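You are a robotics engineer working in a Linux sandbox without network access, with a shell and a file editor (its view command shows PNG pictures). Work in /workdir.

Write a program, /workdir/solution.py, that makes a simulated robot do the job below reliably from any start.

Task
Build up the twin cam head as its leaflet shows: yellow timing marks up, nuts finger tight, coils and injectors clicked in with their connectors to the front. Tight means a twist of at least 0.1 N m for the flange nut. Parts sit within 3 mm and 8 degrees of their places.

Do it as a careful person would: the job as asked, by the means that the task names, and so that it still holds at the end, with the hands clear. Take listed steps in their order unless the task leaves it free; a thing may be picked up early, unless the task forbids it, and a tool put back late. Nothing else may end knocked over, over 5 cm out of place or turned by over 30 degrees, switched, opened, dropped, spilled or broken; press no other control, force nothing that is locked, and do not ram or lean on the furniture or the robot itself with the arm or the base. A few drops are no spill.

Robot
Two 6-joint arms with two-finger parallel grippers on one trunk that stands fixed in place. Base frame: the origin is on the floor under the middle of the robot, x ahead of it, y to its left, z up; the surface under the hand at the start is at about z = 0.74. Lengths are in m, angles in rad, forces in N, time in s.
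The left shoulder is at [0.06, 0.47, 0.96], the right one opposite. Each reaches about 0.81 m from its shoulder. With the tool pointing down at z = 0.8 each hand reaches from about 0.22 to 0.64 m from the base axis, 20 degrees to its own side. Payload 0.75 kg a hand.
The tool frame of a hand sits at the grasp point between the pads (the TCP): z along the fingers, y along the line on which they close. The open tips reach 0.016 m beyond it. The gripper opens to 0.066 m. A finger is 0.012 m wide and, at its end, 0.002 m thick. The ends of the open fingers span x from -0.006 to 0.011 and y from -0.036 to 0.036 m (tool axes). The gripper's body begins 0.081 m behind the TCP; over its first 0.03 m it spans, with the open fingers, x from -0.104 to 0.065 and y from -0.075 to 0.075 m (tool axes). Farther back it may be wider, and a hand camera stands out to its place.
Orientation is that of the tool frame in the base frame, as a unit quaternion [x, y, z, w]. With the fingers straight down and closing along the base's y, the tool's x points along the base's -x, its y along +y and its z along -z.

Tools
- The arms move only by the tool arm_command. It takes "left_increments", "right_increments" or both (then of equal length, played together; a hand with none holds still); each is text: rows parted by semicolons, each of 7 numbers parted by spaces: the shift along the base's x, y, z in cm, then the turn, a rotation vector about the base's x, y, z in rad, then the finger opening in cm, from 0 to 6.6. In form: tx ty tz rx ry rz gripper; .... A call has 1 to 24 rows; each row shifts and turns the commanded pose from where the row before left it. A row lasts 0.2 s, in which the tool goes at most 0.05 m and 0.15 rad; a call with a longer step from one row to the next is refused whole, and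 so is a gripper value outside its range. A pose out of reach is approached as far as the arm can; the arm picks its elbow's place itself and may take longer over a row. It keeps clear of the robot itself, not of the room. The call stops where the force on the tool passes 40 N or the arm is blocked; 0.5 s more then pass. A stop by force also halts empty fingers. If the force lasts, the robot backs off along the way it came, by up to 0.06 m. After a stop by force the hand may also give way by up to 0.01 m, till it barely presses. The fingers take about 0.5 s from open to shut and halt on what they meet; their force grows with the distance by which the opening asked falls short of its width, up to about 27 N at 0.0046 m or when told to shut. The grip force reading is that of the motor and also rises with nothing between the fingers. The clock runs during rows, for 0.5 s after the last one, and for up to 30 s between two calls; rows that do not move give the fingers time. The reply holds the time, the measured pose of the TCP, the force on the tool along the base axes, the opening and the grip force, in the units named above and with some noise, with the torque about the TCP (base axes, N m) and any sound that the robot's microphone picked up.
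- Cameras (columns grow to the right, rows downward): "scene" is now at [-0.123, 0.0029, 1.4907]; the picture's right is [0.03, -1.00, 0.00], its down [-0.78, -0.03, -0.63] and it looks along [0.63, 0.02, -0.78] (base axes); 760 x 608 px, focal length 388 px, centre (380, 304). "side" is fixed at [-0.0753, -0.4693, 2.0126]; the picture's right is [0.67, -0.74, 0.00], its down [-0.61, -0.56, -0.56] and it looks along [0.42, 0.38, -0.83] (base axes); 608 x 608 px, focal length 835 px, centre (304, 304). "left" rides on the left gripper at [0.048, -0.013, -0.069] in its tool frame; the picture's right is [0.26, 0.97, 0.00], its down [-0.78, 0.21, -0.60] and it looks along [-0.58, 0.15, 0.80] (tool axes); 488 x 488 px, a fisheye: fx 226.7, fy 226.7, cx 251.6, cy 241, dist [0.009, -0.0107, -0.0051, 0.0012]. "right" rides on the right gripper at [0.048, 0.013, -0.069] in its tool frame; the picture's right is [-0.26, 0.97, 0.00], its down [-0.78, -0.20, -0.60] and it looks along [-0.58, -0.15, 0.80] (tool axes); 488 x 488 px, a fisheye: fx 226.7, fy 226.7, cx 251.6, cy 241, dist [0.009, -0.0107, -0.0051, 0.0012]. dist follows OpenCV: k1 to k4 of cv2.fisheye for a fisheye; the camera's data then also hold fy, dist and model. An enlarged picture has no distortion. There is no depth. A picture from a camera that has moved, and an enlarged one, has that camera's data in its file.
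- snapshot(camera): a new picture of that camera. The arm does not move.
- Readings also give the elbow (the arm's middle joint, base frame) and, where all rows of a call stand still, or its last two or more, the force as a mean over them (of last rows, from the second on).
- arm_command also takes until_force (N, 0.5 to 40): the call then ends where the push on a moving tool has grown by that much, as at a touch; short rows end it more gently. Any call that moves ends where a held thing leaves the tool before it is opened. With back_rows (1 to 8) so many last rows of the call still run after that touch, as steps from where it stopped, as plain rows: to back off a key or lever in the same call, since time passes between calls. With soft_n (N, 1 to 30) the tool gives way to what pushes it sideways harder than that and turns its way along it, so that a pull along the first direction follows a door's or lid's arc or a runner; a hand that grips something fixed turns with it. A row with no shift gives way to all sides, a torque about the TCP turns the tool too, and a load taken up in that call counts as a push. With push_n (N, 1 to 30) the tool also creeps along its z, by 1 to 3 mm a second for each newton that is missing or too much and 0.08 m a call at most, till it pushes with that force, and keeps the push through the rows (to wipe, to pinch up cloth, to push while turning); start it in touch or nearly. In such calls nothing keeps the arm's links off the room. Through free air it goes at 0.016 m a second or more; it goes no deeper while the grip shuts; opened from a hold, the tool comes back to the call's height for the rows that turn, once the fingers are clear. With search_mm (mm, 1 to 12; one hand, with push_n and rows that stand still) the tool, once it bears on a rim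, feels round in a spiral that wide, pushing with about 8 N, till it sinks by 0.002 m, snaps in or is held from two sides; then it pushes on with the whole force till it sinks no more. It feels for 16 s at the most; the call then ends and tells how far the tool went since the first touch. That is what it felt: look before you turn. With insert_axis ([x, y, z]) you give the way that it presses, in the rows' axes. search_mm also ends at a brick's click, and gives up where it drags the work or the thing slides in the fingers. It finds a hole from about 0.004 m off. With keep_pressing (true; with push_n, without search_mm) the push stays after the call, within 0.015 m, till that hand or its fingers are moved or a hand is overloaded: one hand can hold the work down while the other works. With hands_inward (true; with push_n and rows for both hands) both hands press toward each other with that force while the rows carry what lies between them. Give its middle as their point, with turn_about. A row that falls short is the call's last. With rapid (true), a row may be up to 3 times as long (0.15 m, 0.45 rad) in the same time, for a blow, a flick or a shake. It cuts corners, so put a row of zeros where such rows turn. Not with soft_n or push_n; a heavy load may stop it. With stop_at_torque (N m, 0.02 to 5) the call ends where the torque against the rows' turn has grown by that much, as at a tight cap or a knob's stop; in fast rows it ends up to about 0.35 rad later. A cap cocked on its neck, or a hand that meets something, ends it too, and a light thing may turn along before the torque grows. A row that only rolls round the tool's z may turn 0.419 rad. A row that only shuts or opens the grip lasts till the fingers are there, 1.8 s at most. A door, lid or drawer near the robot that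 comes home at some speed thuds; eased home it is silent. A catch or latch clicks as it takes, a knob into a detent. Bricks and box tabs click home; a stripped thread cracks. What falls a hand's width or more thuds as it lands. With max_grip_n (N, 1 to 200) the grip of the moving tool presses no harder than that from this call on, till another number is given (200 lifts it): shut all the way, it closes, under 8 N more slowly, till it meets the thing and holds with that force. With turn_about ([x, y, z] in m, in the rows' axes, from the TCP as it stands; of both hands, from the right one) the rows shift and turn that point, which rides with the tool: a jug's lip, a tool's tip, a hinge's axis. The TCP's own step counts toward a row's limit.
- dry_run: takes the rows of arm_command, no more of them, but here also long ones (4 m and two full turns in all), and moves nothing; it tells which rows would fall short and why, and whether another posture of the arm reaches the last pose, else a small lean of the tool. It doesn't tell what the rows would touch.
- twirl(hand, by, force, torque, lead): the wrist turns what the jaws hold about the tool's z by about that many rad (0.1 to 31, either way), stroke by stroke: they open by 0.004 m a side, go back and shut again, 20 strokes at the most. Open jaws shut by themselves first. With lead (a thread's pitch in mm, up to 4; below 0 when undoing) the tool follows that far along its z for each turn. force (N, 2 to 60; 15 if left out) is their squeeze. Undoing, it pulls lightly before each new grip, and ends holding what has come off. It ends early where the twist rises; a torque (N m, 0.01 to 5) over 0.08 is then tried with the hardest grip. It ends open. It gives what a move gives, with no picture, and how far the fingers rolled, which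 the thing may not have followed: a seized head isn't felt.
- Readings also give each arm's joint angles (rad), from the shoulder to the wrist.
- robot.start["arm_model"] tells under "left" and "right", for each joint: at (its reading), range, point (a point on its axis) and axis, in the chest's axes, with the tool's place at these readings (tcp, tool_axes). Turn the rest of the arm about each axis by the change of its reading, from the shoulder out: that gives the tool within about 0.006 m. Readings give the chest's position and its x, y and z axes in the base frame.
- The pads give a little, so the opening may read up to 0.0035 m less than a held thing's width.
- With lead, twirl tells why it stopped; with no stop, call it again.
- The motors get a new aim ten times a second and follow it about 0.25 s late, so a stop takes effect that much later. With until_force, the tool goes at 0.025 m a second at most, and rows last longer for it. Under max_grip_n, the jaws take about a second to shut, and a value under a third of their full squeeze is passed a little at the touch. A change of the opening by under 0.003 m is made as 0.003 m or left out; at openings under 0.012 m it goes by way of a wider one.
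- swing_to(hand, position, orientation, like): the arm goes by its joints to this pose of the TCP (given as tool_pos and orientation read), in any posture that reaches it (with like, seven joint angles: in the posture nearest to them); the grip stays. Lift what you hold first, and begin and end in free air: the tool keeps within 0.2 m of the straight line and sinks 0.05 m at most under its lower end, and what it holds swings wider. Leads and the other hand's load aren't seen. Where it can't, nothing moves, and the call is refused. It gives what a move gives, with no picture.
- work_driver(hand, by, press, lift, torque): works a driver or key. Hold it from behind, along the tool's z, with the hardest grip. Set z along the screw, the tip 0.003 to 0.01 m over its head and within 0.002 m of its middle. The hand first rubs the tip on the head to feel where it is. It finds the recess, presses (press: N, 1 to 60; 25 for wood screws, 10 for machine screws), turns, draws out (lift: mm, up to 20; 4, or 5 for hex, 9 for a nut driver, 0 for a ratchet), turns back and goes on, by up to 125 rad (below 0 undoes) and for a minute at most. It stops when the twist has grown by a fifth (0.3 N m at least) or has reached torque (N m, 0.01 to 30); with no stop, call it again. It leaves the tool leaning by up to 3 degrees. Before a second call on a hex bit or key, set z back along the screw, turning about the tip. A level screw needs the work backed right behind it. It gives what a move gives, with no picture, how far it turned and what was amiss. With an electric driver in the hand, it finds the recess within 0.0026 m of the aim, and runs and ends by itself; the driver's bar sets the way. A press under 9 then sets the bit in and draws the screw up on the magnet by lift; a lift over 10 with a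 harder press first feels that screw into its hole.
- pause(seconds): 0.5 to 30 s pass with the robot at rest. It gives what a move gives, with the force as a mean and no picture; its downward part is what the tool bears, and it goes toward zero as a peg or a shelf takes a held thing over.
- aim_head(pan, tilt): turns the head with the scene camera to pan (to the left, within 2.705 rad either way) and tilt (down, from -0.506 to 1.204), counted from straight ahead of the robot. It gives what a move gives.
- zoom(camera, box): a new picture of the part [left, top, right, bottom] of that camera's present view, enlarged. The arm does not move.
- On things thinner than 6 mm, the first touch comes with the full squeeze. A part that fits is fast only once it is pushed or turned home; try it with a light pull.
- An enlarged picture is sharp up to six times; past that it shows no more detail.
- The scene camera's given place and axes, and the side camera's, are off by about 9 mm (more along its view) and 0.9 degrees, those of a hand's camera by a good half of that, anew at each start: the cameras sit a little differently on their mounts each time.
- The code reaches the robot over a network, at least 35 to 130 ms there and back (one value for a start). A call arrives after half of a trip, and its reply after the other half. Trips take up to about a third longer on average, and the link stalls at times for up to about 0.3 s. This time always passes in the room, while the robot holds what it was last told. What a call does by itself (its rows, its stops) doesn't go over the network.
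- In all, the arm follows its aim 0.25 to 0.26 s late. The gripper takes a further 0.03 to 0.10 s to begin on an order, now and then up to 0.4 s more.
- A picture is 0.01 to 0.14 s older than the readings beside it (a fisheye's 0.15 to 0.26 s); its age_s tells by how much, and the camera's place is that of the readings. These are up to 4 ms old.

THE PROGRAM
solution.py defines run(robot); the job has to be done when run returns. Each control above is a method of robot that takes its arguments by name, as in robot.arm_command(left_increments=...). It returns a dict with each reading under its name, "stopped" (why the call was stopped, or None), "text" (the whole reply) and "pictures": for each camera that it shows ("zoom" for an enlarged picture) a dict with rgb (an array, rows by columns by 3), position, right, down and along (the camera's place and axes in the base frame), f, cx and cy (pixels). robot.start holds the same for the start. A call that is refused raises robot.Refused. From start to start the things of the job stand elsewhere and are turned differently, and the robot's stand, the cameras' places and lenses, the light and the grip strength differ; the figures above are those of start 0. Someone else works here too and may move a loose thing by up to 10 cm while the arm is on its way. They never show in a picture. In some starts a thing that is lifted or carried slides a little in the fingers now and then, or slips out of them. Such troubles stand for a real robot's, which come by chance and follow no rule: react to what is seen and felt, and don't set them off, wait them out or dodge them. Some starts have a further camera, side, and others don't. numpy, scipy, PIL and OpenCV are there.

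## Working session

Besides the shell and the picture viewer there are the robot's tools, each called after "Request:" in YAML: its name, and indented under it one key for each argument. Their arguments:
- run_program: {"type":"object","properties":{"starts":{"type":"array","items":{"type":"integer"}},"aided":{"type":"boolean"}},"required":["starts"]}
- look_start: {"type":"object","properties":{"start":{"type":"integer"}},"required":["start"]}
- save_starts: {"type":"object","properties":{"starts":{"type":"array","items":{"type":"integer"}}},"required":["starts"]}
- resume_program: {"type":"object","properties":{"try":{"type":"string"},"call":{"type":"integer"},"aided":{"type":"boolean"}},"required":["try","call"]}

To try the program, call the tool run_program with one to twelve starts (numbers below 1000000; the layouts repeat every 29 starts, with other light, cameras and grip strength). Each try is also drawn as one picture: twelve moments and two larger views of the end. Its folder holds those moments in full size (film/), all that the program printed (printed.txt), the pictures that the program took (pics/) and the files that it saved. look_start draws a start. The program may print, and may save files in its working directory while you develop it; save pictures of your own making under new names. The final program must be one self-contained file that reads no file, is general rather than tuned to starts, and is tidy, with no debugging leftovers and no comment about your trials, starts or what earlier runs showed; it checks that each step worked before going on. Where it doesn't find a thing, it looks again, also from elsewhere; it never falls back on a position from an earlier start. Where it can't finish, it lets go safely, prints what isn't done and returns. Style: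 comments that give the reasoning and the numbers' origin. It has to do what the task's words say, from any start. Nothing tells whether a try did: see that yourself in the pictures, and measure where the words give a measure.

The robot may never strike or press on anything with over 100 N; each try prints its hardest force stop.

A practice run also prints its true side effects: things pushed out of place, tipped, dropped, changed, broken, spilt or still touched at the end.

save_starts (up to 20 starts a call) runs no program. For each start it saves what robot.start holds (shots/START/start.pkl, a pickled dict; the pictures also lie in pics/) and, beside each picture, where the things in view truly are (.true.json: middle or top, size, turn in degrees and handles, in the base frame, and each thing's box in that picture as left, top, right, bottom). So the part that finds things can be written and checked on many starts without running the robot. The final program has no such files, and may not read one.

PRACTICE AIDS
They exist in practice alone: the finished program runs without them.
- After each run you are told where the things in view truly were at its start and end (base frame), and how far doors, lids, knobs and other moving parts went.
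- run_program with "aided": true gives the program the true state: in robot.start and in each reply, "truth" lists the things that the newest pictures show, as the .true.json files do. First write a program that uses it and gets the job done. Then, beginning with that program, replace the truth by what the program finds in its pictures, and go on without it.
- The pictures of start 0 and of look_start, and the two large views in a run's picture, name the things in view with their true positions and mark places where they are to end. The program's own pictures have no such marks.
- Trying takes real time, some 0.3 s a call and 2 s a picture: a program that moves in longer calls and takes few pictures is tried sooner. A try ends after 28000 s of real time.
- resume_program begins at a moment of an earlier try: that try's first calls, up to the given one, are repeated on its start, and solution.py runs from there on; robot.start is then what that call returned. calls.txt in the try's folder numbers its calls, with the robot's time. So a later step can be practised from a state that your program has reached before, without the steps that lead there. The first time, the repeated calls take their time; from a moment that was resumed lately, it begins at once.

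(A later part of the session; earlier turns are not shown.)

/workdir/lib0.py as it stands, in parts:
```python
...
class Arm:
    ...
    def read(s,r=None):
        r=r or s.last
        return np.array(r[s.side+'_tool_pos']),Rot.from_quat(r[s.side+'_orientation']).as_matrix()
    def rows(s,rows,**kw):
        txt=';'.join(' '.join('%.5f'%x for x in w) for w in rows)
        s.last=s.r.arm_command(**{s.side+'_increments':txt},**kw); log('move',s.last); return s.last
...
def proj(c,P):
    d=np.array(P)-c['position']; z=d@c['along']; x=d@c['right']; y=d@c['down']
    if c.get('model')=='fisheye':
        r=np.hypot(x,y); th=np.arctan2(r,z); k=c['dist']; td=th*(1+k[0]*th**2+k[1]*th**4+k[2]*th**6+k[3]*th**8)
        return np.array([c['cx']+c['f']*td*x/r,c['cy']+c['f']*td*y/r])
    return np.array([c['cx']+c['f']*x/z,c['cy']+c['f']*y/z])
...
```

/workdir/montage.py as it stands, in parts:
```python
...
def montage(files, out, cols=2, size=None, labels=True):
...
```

View /workdir/tmp/a.png

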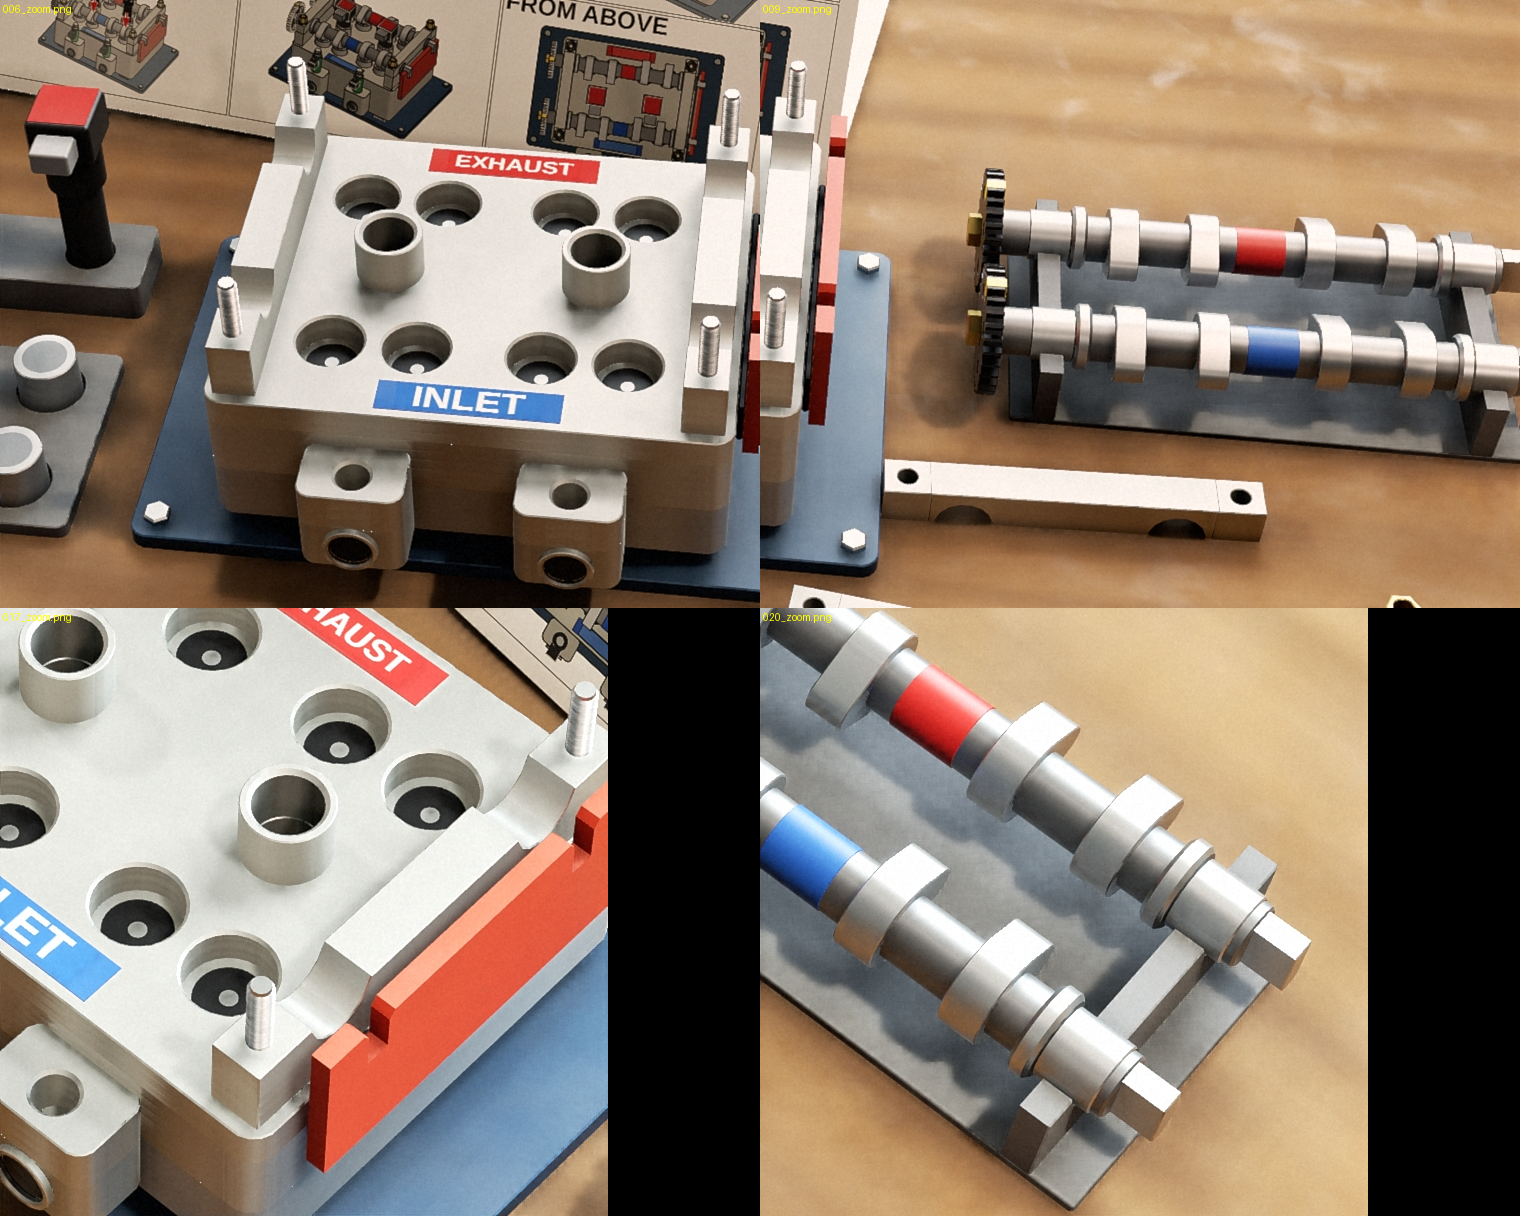

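```bash
mkdir -p /workdir/src; cd /workdir/src; cat > a_geom.py <<'EOF'
import itertools

import cv2
import numpy as np
from scipy.spatial.transform import Rotation

# Lengths are in mm and angles in rad throughout; the robot's metres and centimetres
# appear only where it is called.  A pose is a 4 x 4 matrix.
DEG = np.pi / 180
X, Y, Z = np.eye(3)


def unit(v):
    v = np.asarray(v, float)
    return v / np.maximum(np.linalg.norm(v, axis=-1, keepdims=True), 1e-12)


def rot(vector):
    return Rotation.from_rotvec(np.array(vector, float)).as_matrix()


def rotvec(matrix):
    return Rotation.from_matrix(matrix).as_rotvec()


def pose(position=(0, 0, 0), matrix=np.eye(3)):
    T = np.eye(4)
    T[:3, :3], T[:3, 3] = matrix, position
    return T


def shift(x=0.0, y=0.0, z=0.0):
    return pose((x, y, z))


def turn(vector):
    return pose(matrix=rot(vector))


def inv(T):
    return pose(-T[:3, :3].T @ T[:3, 3], T[:3, :3].T)


def apply(T, points):
    return np.asarray(points, float) @ T[:3, :3].T + T[:3, 3]


def from_six(v):
    return pose(v[:3], rot(v[3:]))


def to_six(T):
    return np.r_[T[:3, 3], rotvec(T[:3, :3])]


def yaw_of(T):
    return np.arctan2(T[1, 0], T[0, 0])


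def wrap(angle, period=2 * np.pi):
    return (angle + period / 2) % period - period / 2


def lean_of(T):
    """Angle between a pose's z and the vertical."""
    return np.arccos(np.clip(T[2, 2], -1, 1))
EOF
cat > b_vision.py <<'EOF'


# ---------------------------------------------------------------- shapes and their fit to pictures

class Shape:
    """What a camera sees of a rigid thing: points on its sharp edges, points on the axes of
    its round faces (whose outline depends on the view) and convex solids that hide edges."""

    def __init__(self, spacing=3.0):
        self.spacing = spacing
        self.rows = []      # point, direction, length that it stands for, radius of a round face
        self.solids = []    # per solid: outward normals and offsets, middle, radius

    def line(self, a, b, radius=0.0):
        a, b = np.array(a, float), np.array(b, float)
        length = np.linalg.norm(b - a)
        n = max(2, int(round(length / self.spacing)))
        for s in (np.arange(n) + 0.5) / n:
            for r in ((radius, -radius) if radius else (0.0,)):
                self.rows.append(np.r_[a + s * (b - a), unit(b - a), length / n, r])

    def outline(self, corners, closed=True):
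        corners = list(corners)
        for a, b in zip(corners, corners[1:] + corners[:closed]):
            self.line(a, b)

    def circle(self, middle, radius, axis=Z, arc=(0, 2 * np.pi)):
        u, v = plane_axes(axis)
        span = arc[1] - arc[0]
        n = max(int(span * 2.5), int(round(span * radius / self.spacing)), 2)
        for a in arc[0] + span * (np.arange(n) + 0.5) / n:
            self.rows.append(np.r_[middle + radius * (np.cos(a) * u + np.sin(a) * v),
                                   np.cos(a) * v - np.sin(a) * u, span * radius / n, 0])

    def solid(self, ring_a, ring_b):
        """The convex body between two rings of corners, a little shrunk so that it doesn't
        hide its own visible edges."""
        a, b = np.array(ring_a, float), np.array(ring_b, float)
        corners = np.vstack([a, b])
        middle = corners.mean(0)
        normals = unit(np.vstack([np.cross(np.roll(a, -1, 0) - a, b - a),
                                  np.cross(a[1] - a[0], a[2] - a[0]), np.cross(b[1] - b[0], b[2] - b[0])]))
        normals *= np.sign(np.sum(normals * (np.vstack([a, a[0], b[0]]) - middle), 1))[:, None]
        self.solids.append((normals, (corners @ normals.T).max(0) - 0.3, middle,
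                            np.linalg.norm(corners - middle, axis=1).max()))

    def prism(self, ring, along, edges=True):
        ring = np.array(ring, float)
        self.solid(ring, ring + along)
        if edges:
            self.outline(ring)
            self.outline(ring + along)
            for p in ring:
                self.line(p, p + along)

    def box(self, xs, ys, zs, edges=True):
        self.prism(rectangle(xs, ys, zs[0]), Z * (zs[1] - zs[0]), edges)

    def slab(self, xs, ys, zs, corner):
        """A box whose upright edges are rounded: only the rim of its top is sharp."""
        for side in (0, 1):
            self.line((xs[side], ys[0] + corner, zs[1]), (xs[side], ys[1] - corner, zs[1]))
            self.line((xs[0] + corner, ys[side], zs[1]), (xs[1] - corner, ys[side], zs[1]))
        self.box(xs, ys, zs, edges=False)

    def rod(self, a, b, radius, rims=(True, True), sides=True):
        a, b = np.array(a, float), np.array(b, float)
        axis = unit(b - a)
        self.prism(polygon(a, radius, 10, axis), b - a, edges=False)
        if sides:
            self.line(a, b, radius)
        for end, wanted in zip((a, b), rims):
            if wanted:
                self.circle(end, radius, axis)

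    def done(self):
        self.rows = np.array(self.rows).reshape(-1, 8)
        return self


def plane_axes(axis):
    u = unit(np.cross(Y if abs(axis[1]) < 0.9 else Z, axis))
    return u, np.cross(axis, u)


def polygon(middle, radius, sides, axis=Z, start=0.0):
    u, v = plane_axes(axis)
    angles = start + 2 * np.pi * np.arange(sides)[:, None] / sides
    return middle + radius * (np.cos(angles) * u + np.sin(angles) * v)


def rectangle(xs, ys, z):
    return np.array([(xs[0], ys[0], z), (xs[1], ys[0], z), (xs[1], ys[1], z), (xs[0], ys[1], z)], float)


class Body:
    """A rigid thing, a hand or a camera, placed in its parent (or in the room)."""

    def __init__(self, name, T, shape=None, parent=None):
        self.name, self.T, self.shape, self.parent = name, T, shape, parent

    @property
    def world(self):
        return self.T if self.parent is None else self.parent.world @ self.T

    def rides_on(self, other):
        return self is other or (self.parent is not None and self.parent.rides_on(other))

    def attach(self, parent):
        world = self.world
        self.parent, self.T = parent, world if parent is None else inv(parent.world) @ world


class View:
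    """One picture, with the body of the camera that took it (x right, y down, z ahead)."""

    def __init__(self, picture, camera):
        self.camera = camera
        self.rgb = np.asarray(picture["rgb"])
        self.smooth = cv2.GaussianBlur(self.rgb.astype(np.float32), (0, 0), 0.7)
        self.f, self.centre = picture["f"], np.array([picture["cx"], picture["cy"]], float)
        self.dist = np.array(picture["dist"]) if picture.get("model") == "fisheye" else None
        self.size = np.array(self.rgb.shape[1::-1])

    def bent(self, angle):
        return angle * (1 + sum(k * angle ** (2 * i + 2) for i, k in enumerate(self.dist)))

    def project(self, points):
        p = apply(inv(self.camera.world), points)
        if self.dist is None:
            flat = p[..., :2] / np.maximum(p[..., 2:], 1e-3)
        else:
            off = np.maximum(np.linalg.norm(p[..., :2], axis=-1, keepdims=True), 1e-9)
            flat = p[..., :2] / off * self.bent(np.minimum(np.arctan2(off, p[..., 2:]), 1.5))
        return self.centre + self.f * flat - 0.5    # the given centre counts from the picture's corner

    def rays(self, pixels):
        flat = (np.asarray(pixels, float) + 0.5 - self.centre) / self.f
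        ahead = np.ones(flat.shape[:-1] + (1,))
        if self.dist is not None:
            angle = seen = np.linalg.norm(flat, axis=-1, keepdims=True)
            for _ in range(6):
                angle = angle + seen - self.bent(angle)
            flat, ahead = unit(flat) * np.sin(angle), np.cos(angle)
        return unit(np.concatenate([flat, ahead], -1)) @ self.camera.world[:3, :3].T

    def on_level(self, pixels, z):
        """Where these pixels' rays meet the level plane at that height."""
        eye, rays = self.camera.world[:3, 3], self.rays(pixels)
        return eye + rays * (z - eye[2]) / np.minimum(rays[..., 2:], -1e-3)

    def contains(self, pixels, margin=3):
        inside = np.all((pixels > margin) & (pixels < self.size - 1 - margin), -1)
        if self.dist is not None:       # the fisheye's picture is round
            inside &= np.linalg.norm(pixels - self.centre, axis=-1) < 0.49 * self.size[0] - margin
        return inside

    def colours(self, pixels):
        flat = pixels.reshape(-1, 2).astype(np.float32)
        padded = np.resize(flat, (len(flat) // 512 + 1, 512, 2))      # remap wants short sides
        found = cv2.remap(self.smooth, padded, None, cv2.INTER_LINEAR, borderMode=cv2.BORDER_REPLICATE)
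        return found.reshape(-1, 3)[:len(flat)].reshape(pixels.shape[:-1] + (3,))


def hidden(points, eye, bodies):
    """Which of these points some solid hides from the eye."""
    result = np.zeros(len(points), bool)
    for body in bodies:
        back = inv(body.world)
        start, local = apply(back, eye), apply(back, points)
        way = local - start
        towards = unit(way)
        for normals, offsets, middle, radius in body.shape.solids:
            miss = np.sum((middle - start) ** 2) - (towards @ (middle - start)) ** 2
            near = np.flatnonzero((miss < radius ** 2) & ~result)
            if len(near):
                rate = way[near] @ normals.T
                cross = (offsets - normals @ start) / np.where(np.abs(rate) < 1e-9, 1e-9, rate)
                enter = np.maximum(np.where(rate < 0, cross, 0).max(1), 0)
                leave = np.minimum(np.where(rate < 0, 1, cross).min(1), 1)
                result[near] = enter < leave
    return result


def edge_points(body, view, rows):
    """The edge points of these rows of a shape, and their directions, in the room."""
    T = body.world
    points, directions = apply(T, rows[:, :3]), rows[:, 3:6] @ T[:3, :3].T
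    if rows[:, 7].any():        # a round face's outline lies where the line of sight grazes it
        to_eye = view.camera.world[:3, 3] - points
        to_eye -= directions * np.sum(to_eye * directions, 1, keepdims=True)
        radius = rows[:, 7:8]
        sine = np.clip(radius / np.maximum(np.linalg.norm(to_eye, axis=1, keepdims=True), 1e-6), -1, 1)
        points = points + radius * (sine * unit(to_eye) + np.sqrt(1 - sine ** 2) * np.cross(directions, unit(to_eye)))
    return points, directions


class Edges:
    """The edges of one body that one view should show, and where the picture has them."""

    def __init__(self, view, body, obstacles):
        self.view, self.body = view, body
        points, _ = edge_points(body, view, body.shape.rows)
        self.index = np.flatnonzero(view.contains(view.project(points)))
        self.index = self.index[~hidden(points[self.index], view.camera.world[:3, 3], obstacles)]
        self.rows = body.shape.rows[self.index]

    def place(self):
        self.points, directions = edge_points(self.body, self.view, self.rows)
        self.pixels = self.view.project(self.points)
        step = (self.view.project(self.points + 0.1 * directions) - self.pixels) / 0.1
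        self.along = unit(step)
        self.across = self.along[:, ::-1] * (1, -1)
        # Points less than 5 px apart tell the same, so they share one vote.
        self.share = np.minimum(np.linalg.norm(step, axis=1) * self.rows[:, 6] / 5, 1)

    def contrast(self, reach):
        """The change of colour across each edge, at whole pixels out to the reach."""
        steps = np.arange(-reach - 1, reach + 2)[None, :, None, None]
        sides = np.array([-1.5, 0, 1.5])[None, None, :, None]
        spots = self.pixels[:, None, None] + steps * self.across[:, None, None] + sides * self.along[:, None, None]
        profile = self.view.colours(spots).mean(2)
        return np.linalg.norm(profile[:, 2:] - profile[:, :-2], axis=2) / np.sqrt(3)

    def match(self, doubt):
        """Pair each point with the picture's clearest edge within about `doubt` pixels."""
        self.place()
        reach = int(2 * doubt) + 2
        c = self.contrast(reach)
        left, mid, right = c[:, :-2], c[:, 1:-1], c[:, 2:]
        offsets = np.arange(1 - reach, reach) + 0.5 * (left - right) / np.minimum(left - 2 * mid + right, -1e-6)
        strength = np.where((mid >= left) & (mid > right), np.clip((mid - 4) / 20, 0, 1), 0)   # grain reaches 4
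        merit = strength * np.exp(-0.5 * np.minimum((offsets / doubt) ** 2, 50))
        best = (np.arange(len(c)), merit.argmax(1))
        self.offset = np.where(strength[best] > 0, offsets[best], 0)
        self.strength = strength[best]
        self.target = self.pixels + self.offset[:, None] * self.across

    def votes(self, within=1.0):
        """How much of the expected edge length was found in place, and how much was expected."""
        return np.sum(self.share * (self.strength > 0.15) * (np.abs(self.offset) < within)), np.sum(self.share)


class Fit:
    """Moves the free bodies till the edges of the seen bodies lie on those in the pictures.

    `free` maps a body to its six doubts (shifts along and turns about its own axes), which
    also tie it to where it was believed to be.  `doubts` is the narrowing search in pixels."""

    def __init__(self, views, seen, free, obstacles=(), doubts=(6, 4, 2.5, 1.5, 1, 1), ties=None):
        self.free = {body: np.maximum(np.array(d, float), 1e-6) for body, d in free.items()}
        self.ties = {body: body.T.copy() for body in free} | (ties or {})
        obstacles = list(dict.fromkeys([*seen, *obstacles]))
        for i, doubt in enumerate(doubts):
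            if i in (0, len(doubts) // 2):
                self.edges = [e for e in (Edges(v, b, obstacles) for v in views for b in seen) if len(e.rows)]
            for e in self.edges:
                e.match(doubt)
            for _ in range(2 if free else 0):
                self.step(doubt)
        for e in self.edges:
            e.match(1.0)

    def step(self, doubt):
        bodies = list(self.free)
        tie = 1 / np.concatenate([self.free[b] for b in bodies]) ** 2
        normal = np.diag(tie)
        pull = tie * np.concatenate([to_six(inv(b.T) @ self.ties[b]) for b in bodies])
        for e in self.edges:
            points, _ = edge_points(e.body, e.view, e.rows)
            pixels = e.view.project(points)
            slope = np.stack([np.sum((e.view.project(points + 0.05 * axis) - pixels) * e.across, 1) / 0.05
                              for axis in np.eye(3)], 1)
            miss = np.sum((e.target - pixels) * e.across, 1)
            # An edge's points err together, hence a whole pixel of noise for each.
            weight = e.share * e.strength / (1 + (miss / (0.6 * doubt)) ** 2) / max(1.0, 0.5 * doubt) ** 2
            J = np.zeros((len(points), 6 * len(bodies)))
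            for k, b in enumerate(bodies):
                sign = int(e.body.rides_on(b)) - int(e.view.camera.rides_on(b))
                if sign:
                    T = b.world
                    J[:, 6 * k:6 * k + 3] = sign * slope @ T[:3, :3]
                    J[:, 6 * k + 3:6 * k + 6] = sign * np.cross(points - T[:3, 3], slope) @ T[:3, :3]
            normal += J.T @ (J * weight[:, None])
            pull += J.T @ (weight * miss)
        covariance = np.linalg.inv(normal)
        change = covariance @ pull
        self.covariance = {b: covariance[6 * k:6 * k + 6, 6 * k:6 * k + 6] for k, b in enumerate(bodies)}
        for k, b in enumerate(bodies):
            b.T = b.T @ from_six(change[6 * k:6 * k + 6])

    def votes(self, bodies=None, view=None):
        chosen = [e.votes() for e in self.edges
                  if (bodies is None or e.body in bodies) and view in (None, e.view)]
        return np.sum(chosen, 0) if chosen else np.zeros(2)

    def quality(self, bodies=None, view=None):
        """The share of the expected edges that the pictures show in place."""
        found, expected = self.votes(bodies, view)
        return found / (expected + 3)
EOF
cd /workdir; cat > dev.py <<'EOF'
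import glob, json, pickle, os, sys
import numpy as np
from PIL import Image
np.set_printoptions(precision=2, suppress=True, linewidth=220)
for _f in sorted(glob.glob('/workdir/src/[a-y]_*.py')):
    exec(compile(open(_f).read(), _f, 'exec'))
def loadpic(path):
    d=json.load(open(path.replace('.png','.json'))); d['rgb']=np.array(Image.open(path).convert('RGB')); return d
def picpose(p):
    M=np.array([p['right'],p['down'],p['along']],float).T
    u,_,vt=np.linalg.svd(M); return pose(np.array(p['position'])*1000,u@vt)
def draw(view,bodies,obstacles=(),scale=2,crop=None,fit=None):
    im=cv2.resize(view.rgb,None,fx=scale,fy=scale,interpolation=cv2.INTER_CUBIC)
    es=[e for e in fit.edges if e.view is view] if fit else [Edges(view,b,list(bodies)+list(obstacles)) for b in bodies]
    for e in es:
        if not len(e.rows): continue
        e.match(1.0)
        for p,a,o,s in zip(e.pixels,e.along,e.offset,e.strength):
            c=(0,255,0) if abs(o)<1 and s>0.15 else (255,0,255)
            p1=((p+0.5-a*1.2)*scale-0.5)*16; p2=((p+0.5+a*1.2)*scale-0.5)*16
            cv2.line(im,tuple(np.round(p1).astype(int)),tuple(np.round(p2).astype(int)),c,1,cv2.LINE_AA,4)
    if crop is not None: im=im[int(crop[1]*scale):int(crop[3]*scale),int(crop[0]*scale):int(crop[2]*scale)]
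    return im
def rectify(view,T,us,vs,res=0.25,grid=10):
    """plane = T's xy; picture right = +x, up = +y"""
    U,V=np.meshgrid(np.arange(us[0],us[1],res),np.arange(vs[1],vs[0],-res))
    P=apply(T,np.stack([U,V,0*U],-1)); px=view.project(P).astype(np.float32)
    im=cv2.remap(view.rgb,px,None,cv2.INTER_CUBIC)
    ov=im.copy()
    for u in np.arange(np.ceil(us[0]/grid)*grid,us[1],grid):
        x=int(round((u-us[0])/res)); cv2.line(ov,(x,0),(x,im.shape[0]),(0,255,255),1)
    for v in np.arange(np.ceil(vs[0]/grid)*grid,vs[1],grid):
        y=int(round((vs[1]-v)/res)); cv2.line(ov,(0,y),(im.shape[1],y),(0,255,255),1)
    im=cv2.addWeighted(im,0.7,ov,0.3,0)
    for u in np.arange(np.ceil(us[0]/grid)*grid,us[1],grid): cv2.putText(im,'%g'%u,(int((u-us[0])/res)+1,10),0,0.35,(255,255,0),1)
    for v in np.arange(np.ceil(vs[0]/grid)*grid,vs[1],grid): cv2.putText(im,'%g'%v,(1,int((vs[1]-v)/res)-1),0,0.35,(255,255,0),1)
    return im
def save(ims,out='/workdir/tmp/a.png',cols=2,size=None):
    from montage import montage
    montage(list(ims),out,cols,size)
def tri(obs):
    rs=[(v.camera.world[:3,3],v.rays(np.array(p,float))) for v,p in obs]
    A=sum(np.eye(3)-np.outer(d,d) for p,d in rs); b=sum((np.eye(3)-np.outer(d,d))@p for p,d in rs)
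    x=np.linalg.solve(A,b); return x,max(np.linalg.norm(np.cross(x-p,d)) for p,d in rs)
EOF
cat > m1.py <<'EOF'
from dev import *
D='runs/004_start0/pics/'
sc=Body('scene',picpose(loadpic(D+'004_zoom.png'))); sd=Body('side',picpose(loadpic(D+'014_zoom.png')))
V={n:View(loadpic(D+'%03d_zoom.png'%n),sc if n<13 else sd) for n in list(range(4,13))+list(range(14,23))}
tap=Shape(2); tap.rod((0,0,0),(0,0,24),13.25,rims=(False,True),sides=False); tap.line((0,0,6),(0,0,23),13.25); tap.done()
br=Shape(); br.box((-80,80),(-9,9),(0,18)); br.circle((70,0,18),4.3); br.circle((-70,0,18),4.3); br.done()
nut=Shape(2); nut.prism(polygon((0,0,2),7.5,6),Z*11); nut.circle((0,0,13),4); nut.done()
taps=[Body('t',shift(x,y,743),tap) for x in (525,581) for y in (325,377,429,481)]
brs=[Body('b',shift(460,-64,740)@turn(Z*82*DEG),br),Body('b',shift(545,-100,740)@turn(Z*92*DEG),br)]
nuts=[Body('n',shift(x,y,740)@turn(Z*a*DEG),nut) for x,y,a in [(435,-249,-79),(452,-297,-50),(500,-233,-56),(385,-308,-127)]]
B=taps+brs+nuts
save([draw(V[n],B,scale=1) for n in (4,11,12,14,21,22)],cols=3)
EOF
python3 m1.py
```

```text
(no output)
```

View /workdir/tmp/a.png

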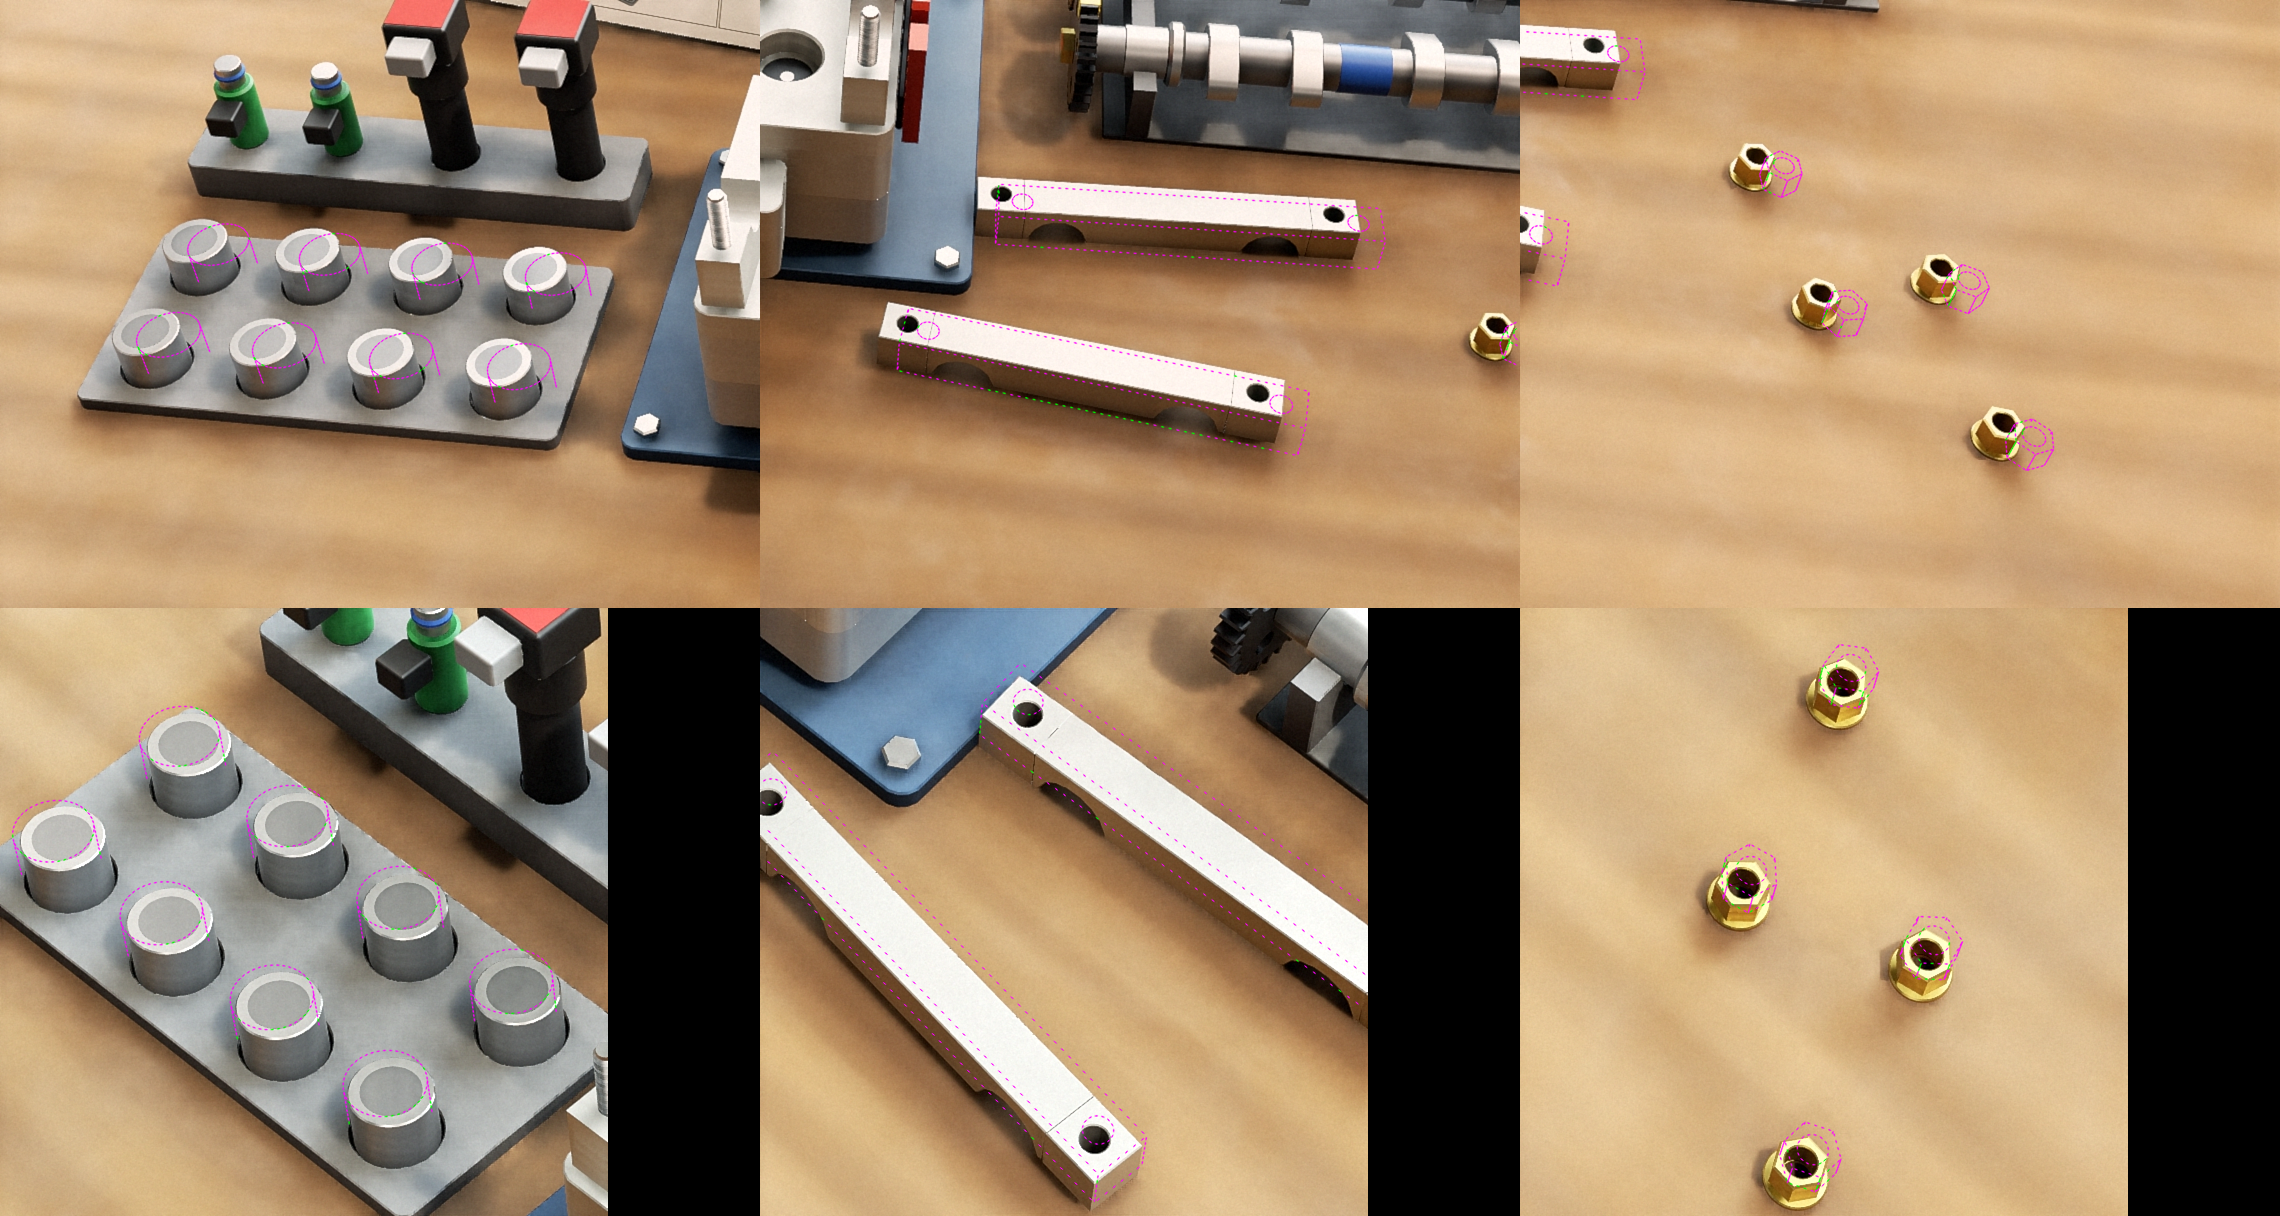

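```bash
cd /workdir; python3 - <<'EOF'
s=open('src/b_vision.py').read()
s=s.replace('''    def colours(self, pixels):
        flat = pixels.reshape(-1, 2).astype(np.float32)
        padded = np.resize(flat, (len(flat) // 512 + 1, 512, 2))      # remap wants short sides
        found = cv2.remap(self.smooth, padded, None, cv2.INTER_LINEAR, borderMode=cv2.BORDER_REPLICATE)
        return found.reshape(-1, 3)[:len(flat)].reshape(pixels.shape[:-1] + (3,))
''','''    def colours(self, pixels):
        return sample(self.smooth, pixels)

    def edge_field(self, blur):
        """Each pixel's edge direction as (cos, sin) of twice its angle, so that clutter sums to zero."""
        gx, gy = (cv2.Sobel(self.smooth, cv2.CV_32F, *order) / 8 for order in ((1, 0), (0, 1)))
        field = np.dstack([np.mean(gx * gx - gy * gy, 2), np.mean(2 * gx * gy, 2)])
        return cv2.GaussianBlur(field / (np.mean(gx * gx + gy * gy, 2, keepdims=True) + 30), (0, 0), blur)


def sample(image, pixels):
    flat = np.asarray(pixels, np.float32).reshape(-1, 2)
    padded = np.resize(flat, (len(flat) // 512 + 1, 512, 2))      # remap wants short sides
    found = cv2.remap(image, padded, None, cv2.INTER_LINEAR, borderMode=cv2.BORDER_REPLICATE)
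    return found.reshape(padded.shape[0] * 512, -1)[:len(flat)].reshape(np.shape(pixels)[:-1] + (-1,))
''')
s+='''

def sweep(view, bodies, motions, blur, obstacles=()):
    """How well the picture shows the bodies after each of these small motions in the room."""
    edges = [e for e in (Edges(view, b, list(dict.fromkeys([*bodies, *obstacles]))) for b in bodies) if len(e.rows)]
    if not edges:
        return np.zeros(len(motions))
    for e in edges:
        e.place()
    points, across, share = (np.concatenate([getattr(e, name) for e in edges]) for name in ("points", "across", "share"))
    # 300 points spread evenly along the edges are plenty for a coarse score.
    chosen = np.searchsorted(np.cumsum(share), (np.arange(300) + 0.5) / 300 * share.sum())
    points, (nx, ny) = points[chosen], across[chosen].T
    wanted = np.stack([nx * nx - ny * ny, 2 * nx * ny], 1)
    field, scores = view.edge_field(blur), []
    for part in np.array_split(np.array(motions), len(motions) // 500 + 1):
        moved = points @ part[:, :3, :3].transpose(0, 2, 1) + part[:, None, :3, 3]
        scores.append(np.sum(sample(field, view.project(moved)) * wanted, 2).mean(1))
    return np.concatenate(scores)


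def grid(reach, step):
    line = np.arange(-(reach // step), reach // step + 0.5) * step
    return [(a, b) for a in line for b in line if np.hypot(a, b) <= reach + 1e-9]


def square_up(view, bodies, carrier, reach, obstacles=(), pixels=3.0):
    """Turn the camera's carrier about the lens, by up to that angle, till the bodies line up."""
    eye = view.camera.world
    motions = [eye @ turn((a, b, 0)) @ inv(eye) for a, b in grid(reach, pixels / view.f)]
    best = motions[np.argmax(sweep(view, bodies, motions, 0.7 * pixels, obstacles))]
    carrier.T = carrier.T @ inv(carrier.world) @ inv(best) @ carrier.world
'''
open('src/b_vision.py','w').write(s)
EOF
cat >> m1.py <<'EOF'
for cam,ns in ((sc,range(4,13)),(sd,range(14,23))):
    square_up(V[ns[7]],B,cam,1.5*DEG)
    vs=[V[n] for n in (ns[0],ns[7],ns[8])]
    f=Fit(vs,B,{cam:[10,10,10,.02,.02,.02]},doubts=(14,10,8,6,4,3,2,1.5,1))
    print(f.quality(),cam.T[:3,3])
free={sc:[10,10,10,.02,.02,.02],sd:[10,10,10,.02,.02,.02]}
for b in brs+nuts: free[b]=[.3,.3,0,0,0,.01]
f=Fit([V[n] for n in (4,11,12,14,21,22)],B,free,doubts=(2,1.5,1,1))
print(f.quality(),[round(f.quality([b]),2) for b in B],sc.T[:3,3],sd.T[:3,3])
pickle.dump((sc.T,sd.T),open('tmp/cams0.pkl','wb'))
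# head in rectified views
def P(z,x0=592,y0=121): return shift(x0,y0,740+z)@turn(-Z*90*DEG)
for n,p,q in [('stud fr',(731,95),(582,82)),('stud nr',(711,322),(259,378)),('tube r',(595,252),(287,190)),('bore fr',(647,218),(433,180)),('bore nr',(628,363),(229,362)),('red label c1',(597,183),(418,97)),('red label c2',(599,161),(447,67)),('blue c1',(560,423),(85,392)),('blue c2',(563,394),(121,359)),('boss hole',(570,493),(55,481)),('wall nl',(685,395),(212,438)),('wall nr',(729,398),(261,471)),('wall foot',(726,436),(258,519))]:
    print(n,*tri([(V[6],p),(V[17],q)]))
EOF
sed -i '/^save(\[draw/d' m1.py; time python3 m1.py
```

```text
0.6232944596091696 [-117.36   17.   1506.81]
0.4971399497217858 [ -87.41 -471.77 2009.54]
0.6865401397037048 [np.float64(0.62), np.float64(0.65), np.float64(0.58), np.float64(0.6), np.float64(0.52), np.float64(0.54), np.float64(0.6), np.float64(0.63), np.float64(0.88), np.float64(0.92), np.float64(0.39), np.float64(0.46), np.float64(0.49), np.float64(0.43)] [-115.06   20.18 1509.33] [ -77.03 -469.88 2016.82]
stud fr [664.    30.58 877.39] 0.1320094288297751
stud nr [523.86  30.   878.23] 0.13536353439118246
tube r [596.24  82.36 843.57] 1.0676326246578303
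bore fr [640.42  63.07 824.  ] 0.11979142028957819
bore nr [549.98  63.22 825.21] 0.050489637018105445
red label c1 [661.52  87.09 823.3 ] 0.04927102749919176
red label c2 [675.47  87.63 824.25] 0.010390500512383907
blue c1 [514.73  87.28 823.94] 0.027886381008248296
blue c2 [530.44  87.69 823.96] 0.20914023923123218
boss hole [495.25  81.13 804.89] 0.2994680334195068
wall nl [515.11  38.75 847.02] 1.0868921984259874
wall nr [516.55  21.59 846.04] 1.2011681494168946
wall foot [515.48  21.13 824.32] 0.47157052587618614
real	0m1.410s
user	0m1.470s
sys	0m0.151s
```

```bash
cd /workdir; cat > m0.py <<'EOF'
from dev import *
D='runs/004_start0/pics/'
T1,T2=pickle.load(open('tmp/cams0.pkl','rb'))
sc=Body('scene',T1); sd=Body('side',T2)
V={n:View(loadpic(D+'%03d_zoom.png'%n),sc if n<13 else sd) for n in list(range(4,13))+list(range(14,23))}
def top(x,y,z): return shift(x,y,740+z)@turn(-Z*90*DEG)       # right = -y, up = +x
def front(x,y): return pose((x,y,740),np.array([-Y,Z,-X]).T)    # right = -y, up = z
def right(x,y): return pose((x,y,740),np.array([X,Z,-Y]).T)     # right = +x, up = z
EOF
cat > m2.py <<'EOF'
from m0 import *
save([rectify(V[8],top(595,125,65),(-10,150),(-135,-45),0.2),rectify(V[7],top(595,125,8),(0,160),(-125,-35),0.2),
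 rectify(V[8],front(595-114,125),(-10,150),(0,90),0.2),rectify(V[17],right(595,125-117),(-80,80),(35,125),0.2),
 rectify(V[17],right(595,125-104),(-90,70),(55,145),0.2),rectify(V[6],top(595,125,84),(-120,40),(-95,-5),0.2)],cols=2)
for n,p,q in [('plate top c',(V[9],(49,313)),(V[17],(311,443))),('plate top c2',(V[9],(69,312)),(V[17],(329,459))),('plate bot',(V[9],(65,425)),(V[17],(324,565)))]:
    print(n,*tri([p,q]))
EOF
python3 m2.py
```

```text
plate top c [529.27  15.24 860.48] 3.187519632613596
plate top c2 [527.61   7.28 863.15] 3.5903870656420116
plate bot [528.81   6.91 800.66] 0.036562062541809145
```

View /workdir/tmp/a.png

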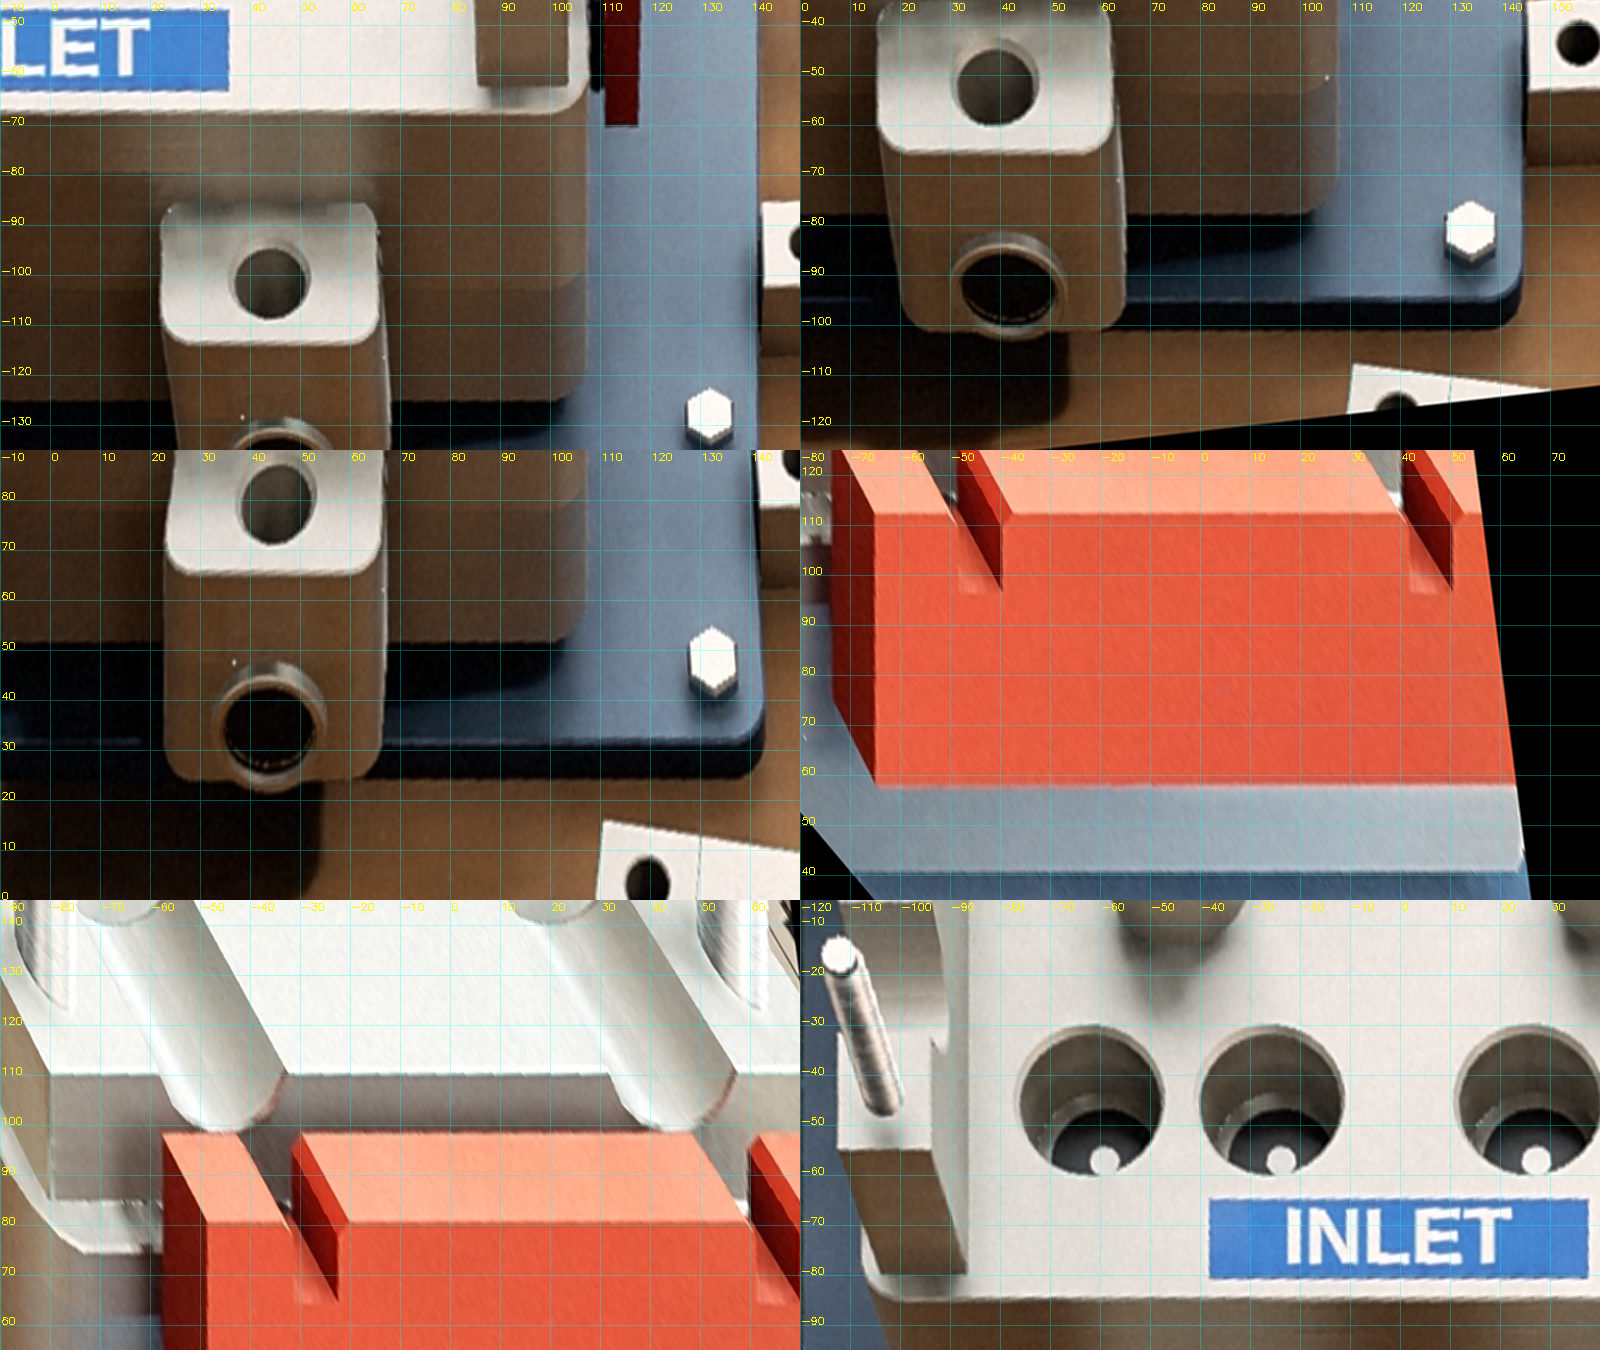

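```bash
cd /workdir; cat > m2.py <<'EOF'
from m0 import *
save([rectify(V[9],top(619,-180,33),(-135,25),(-50,40),0.2),rectify(V[10],top(619,-180,33),(-15,145),(-50,40),0.2),
 rectify(V[5],front(660,400),(-115,125),(0,130),0.3),rectify(V[15],front(660,400),(-115,125),(0,130),0.3),
 rectify(V[5],top(660,400,20),(-125,115),(-85,50),0.3),rectify(V[4],top(553,403,6),(-120,120),(-70,65),0.3)],cols=2)
EOF
python3 m2.py
```

```text
(no output)
```

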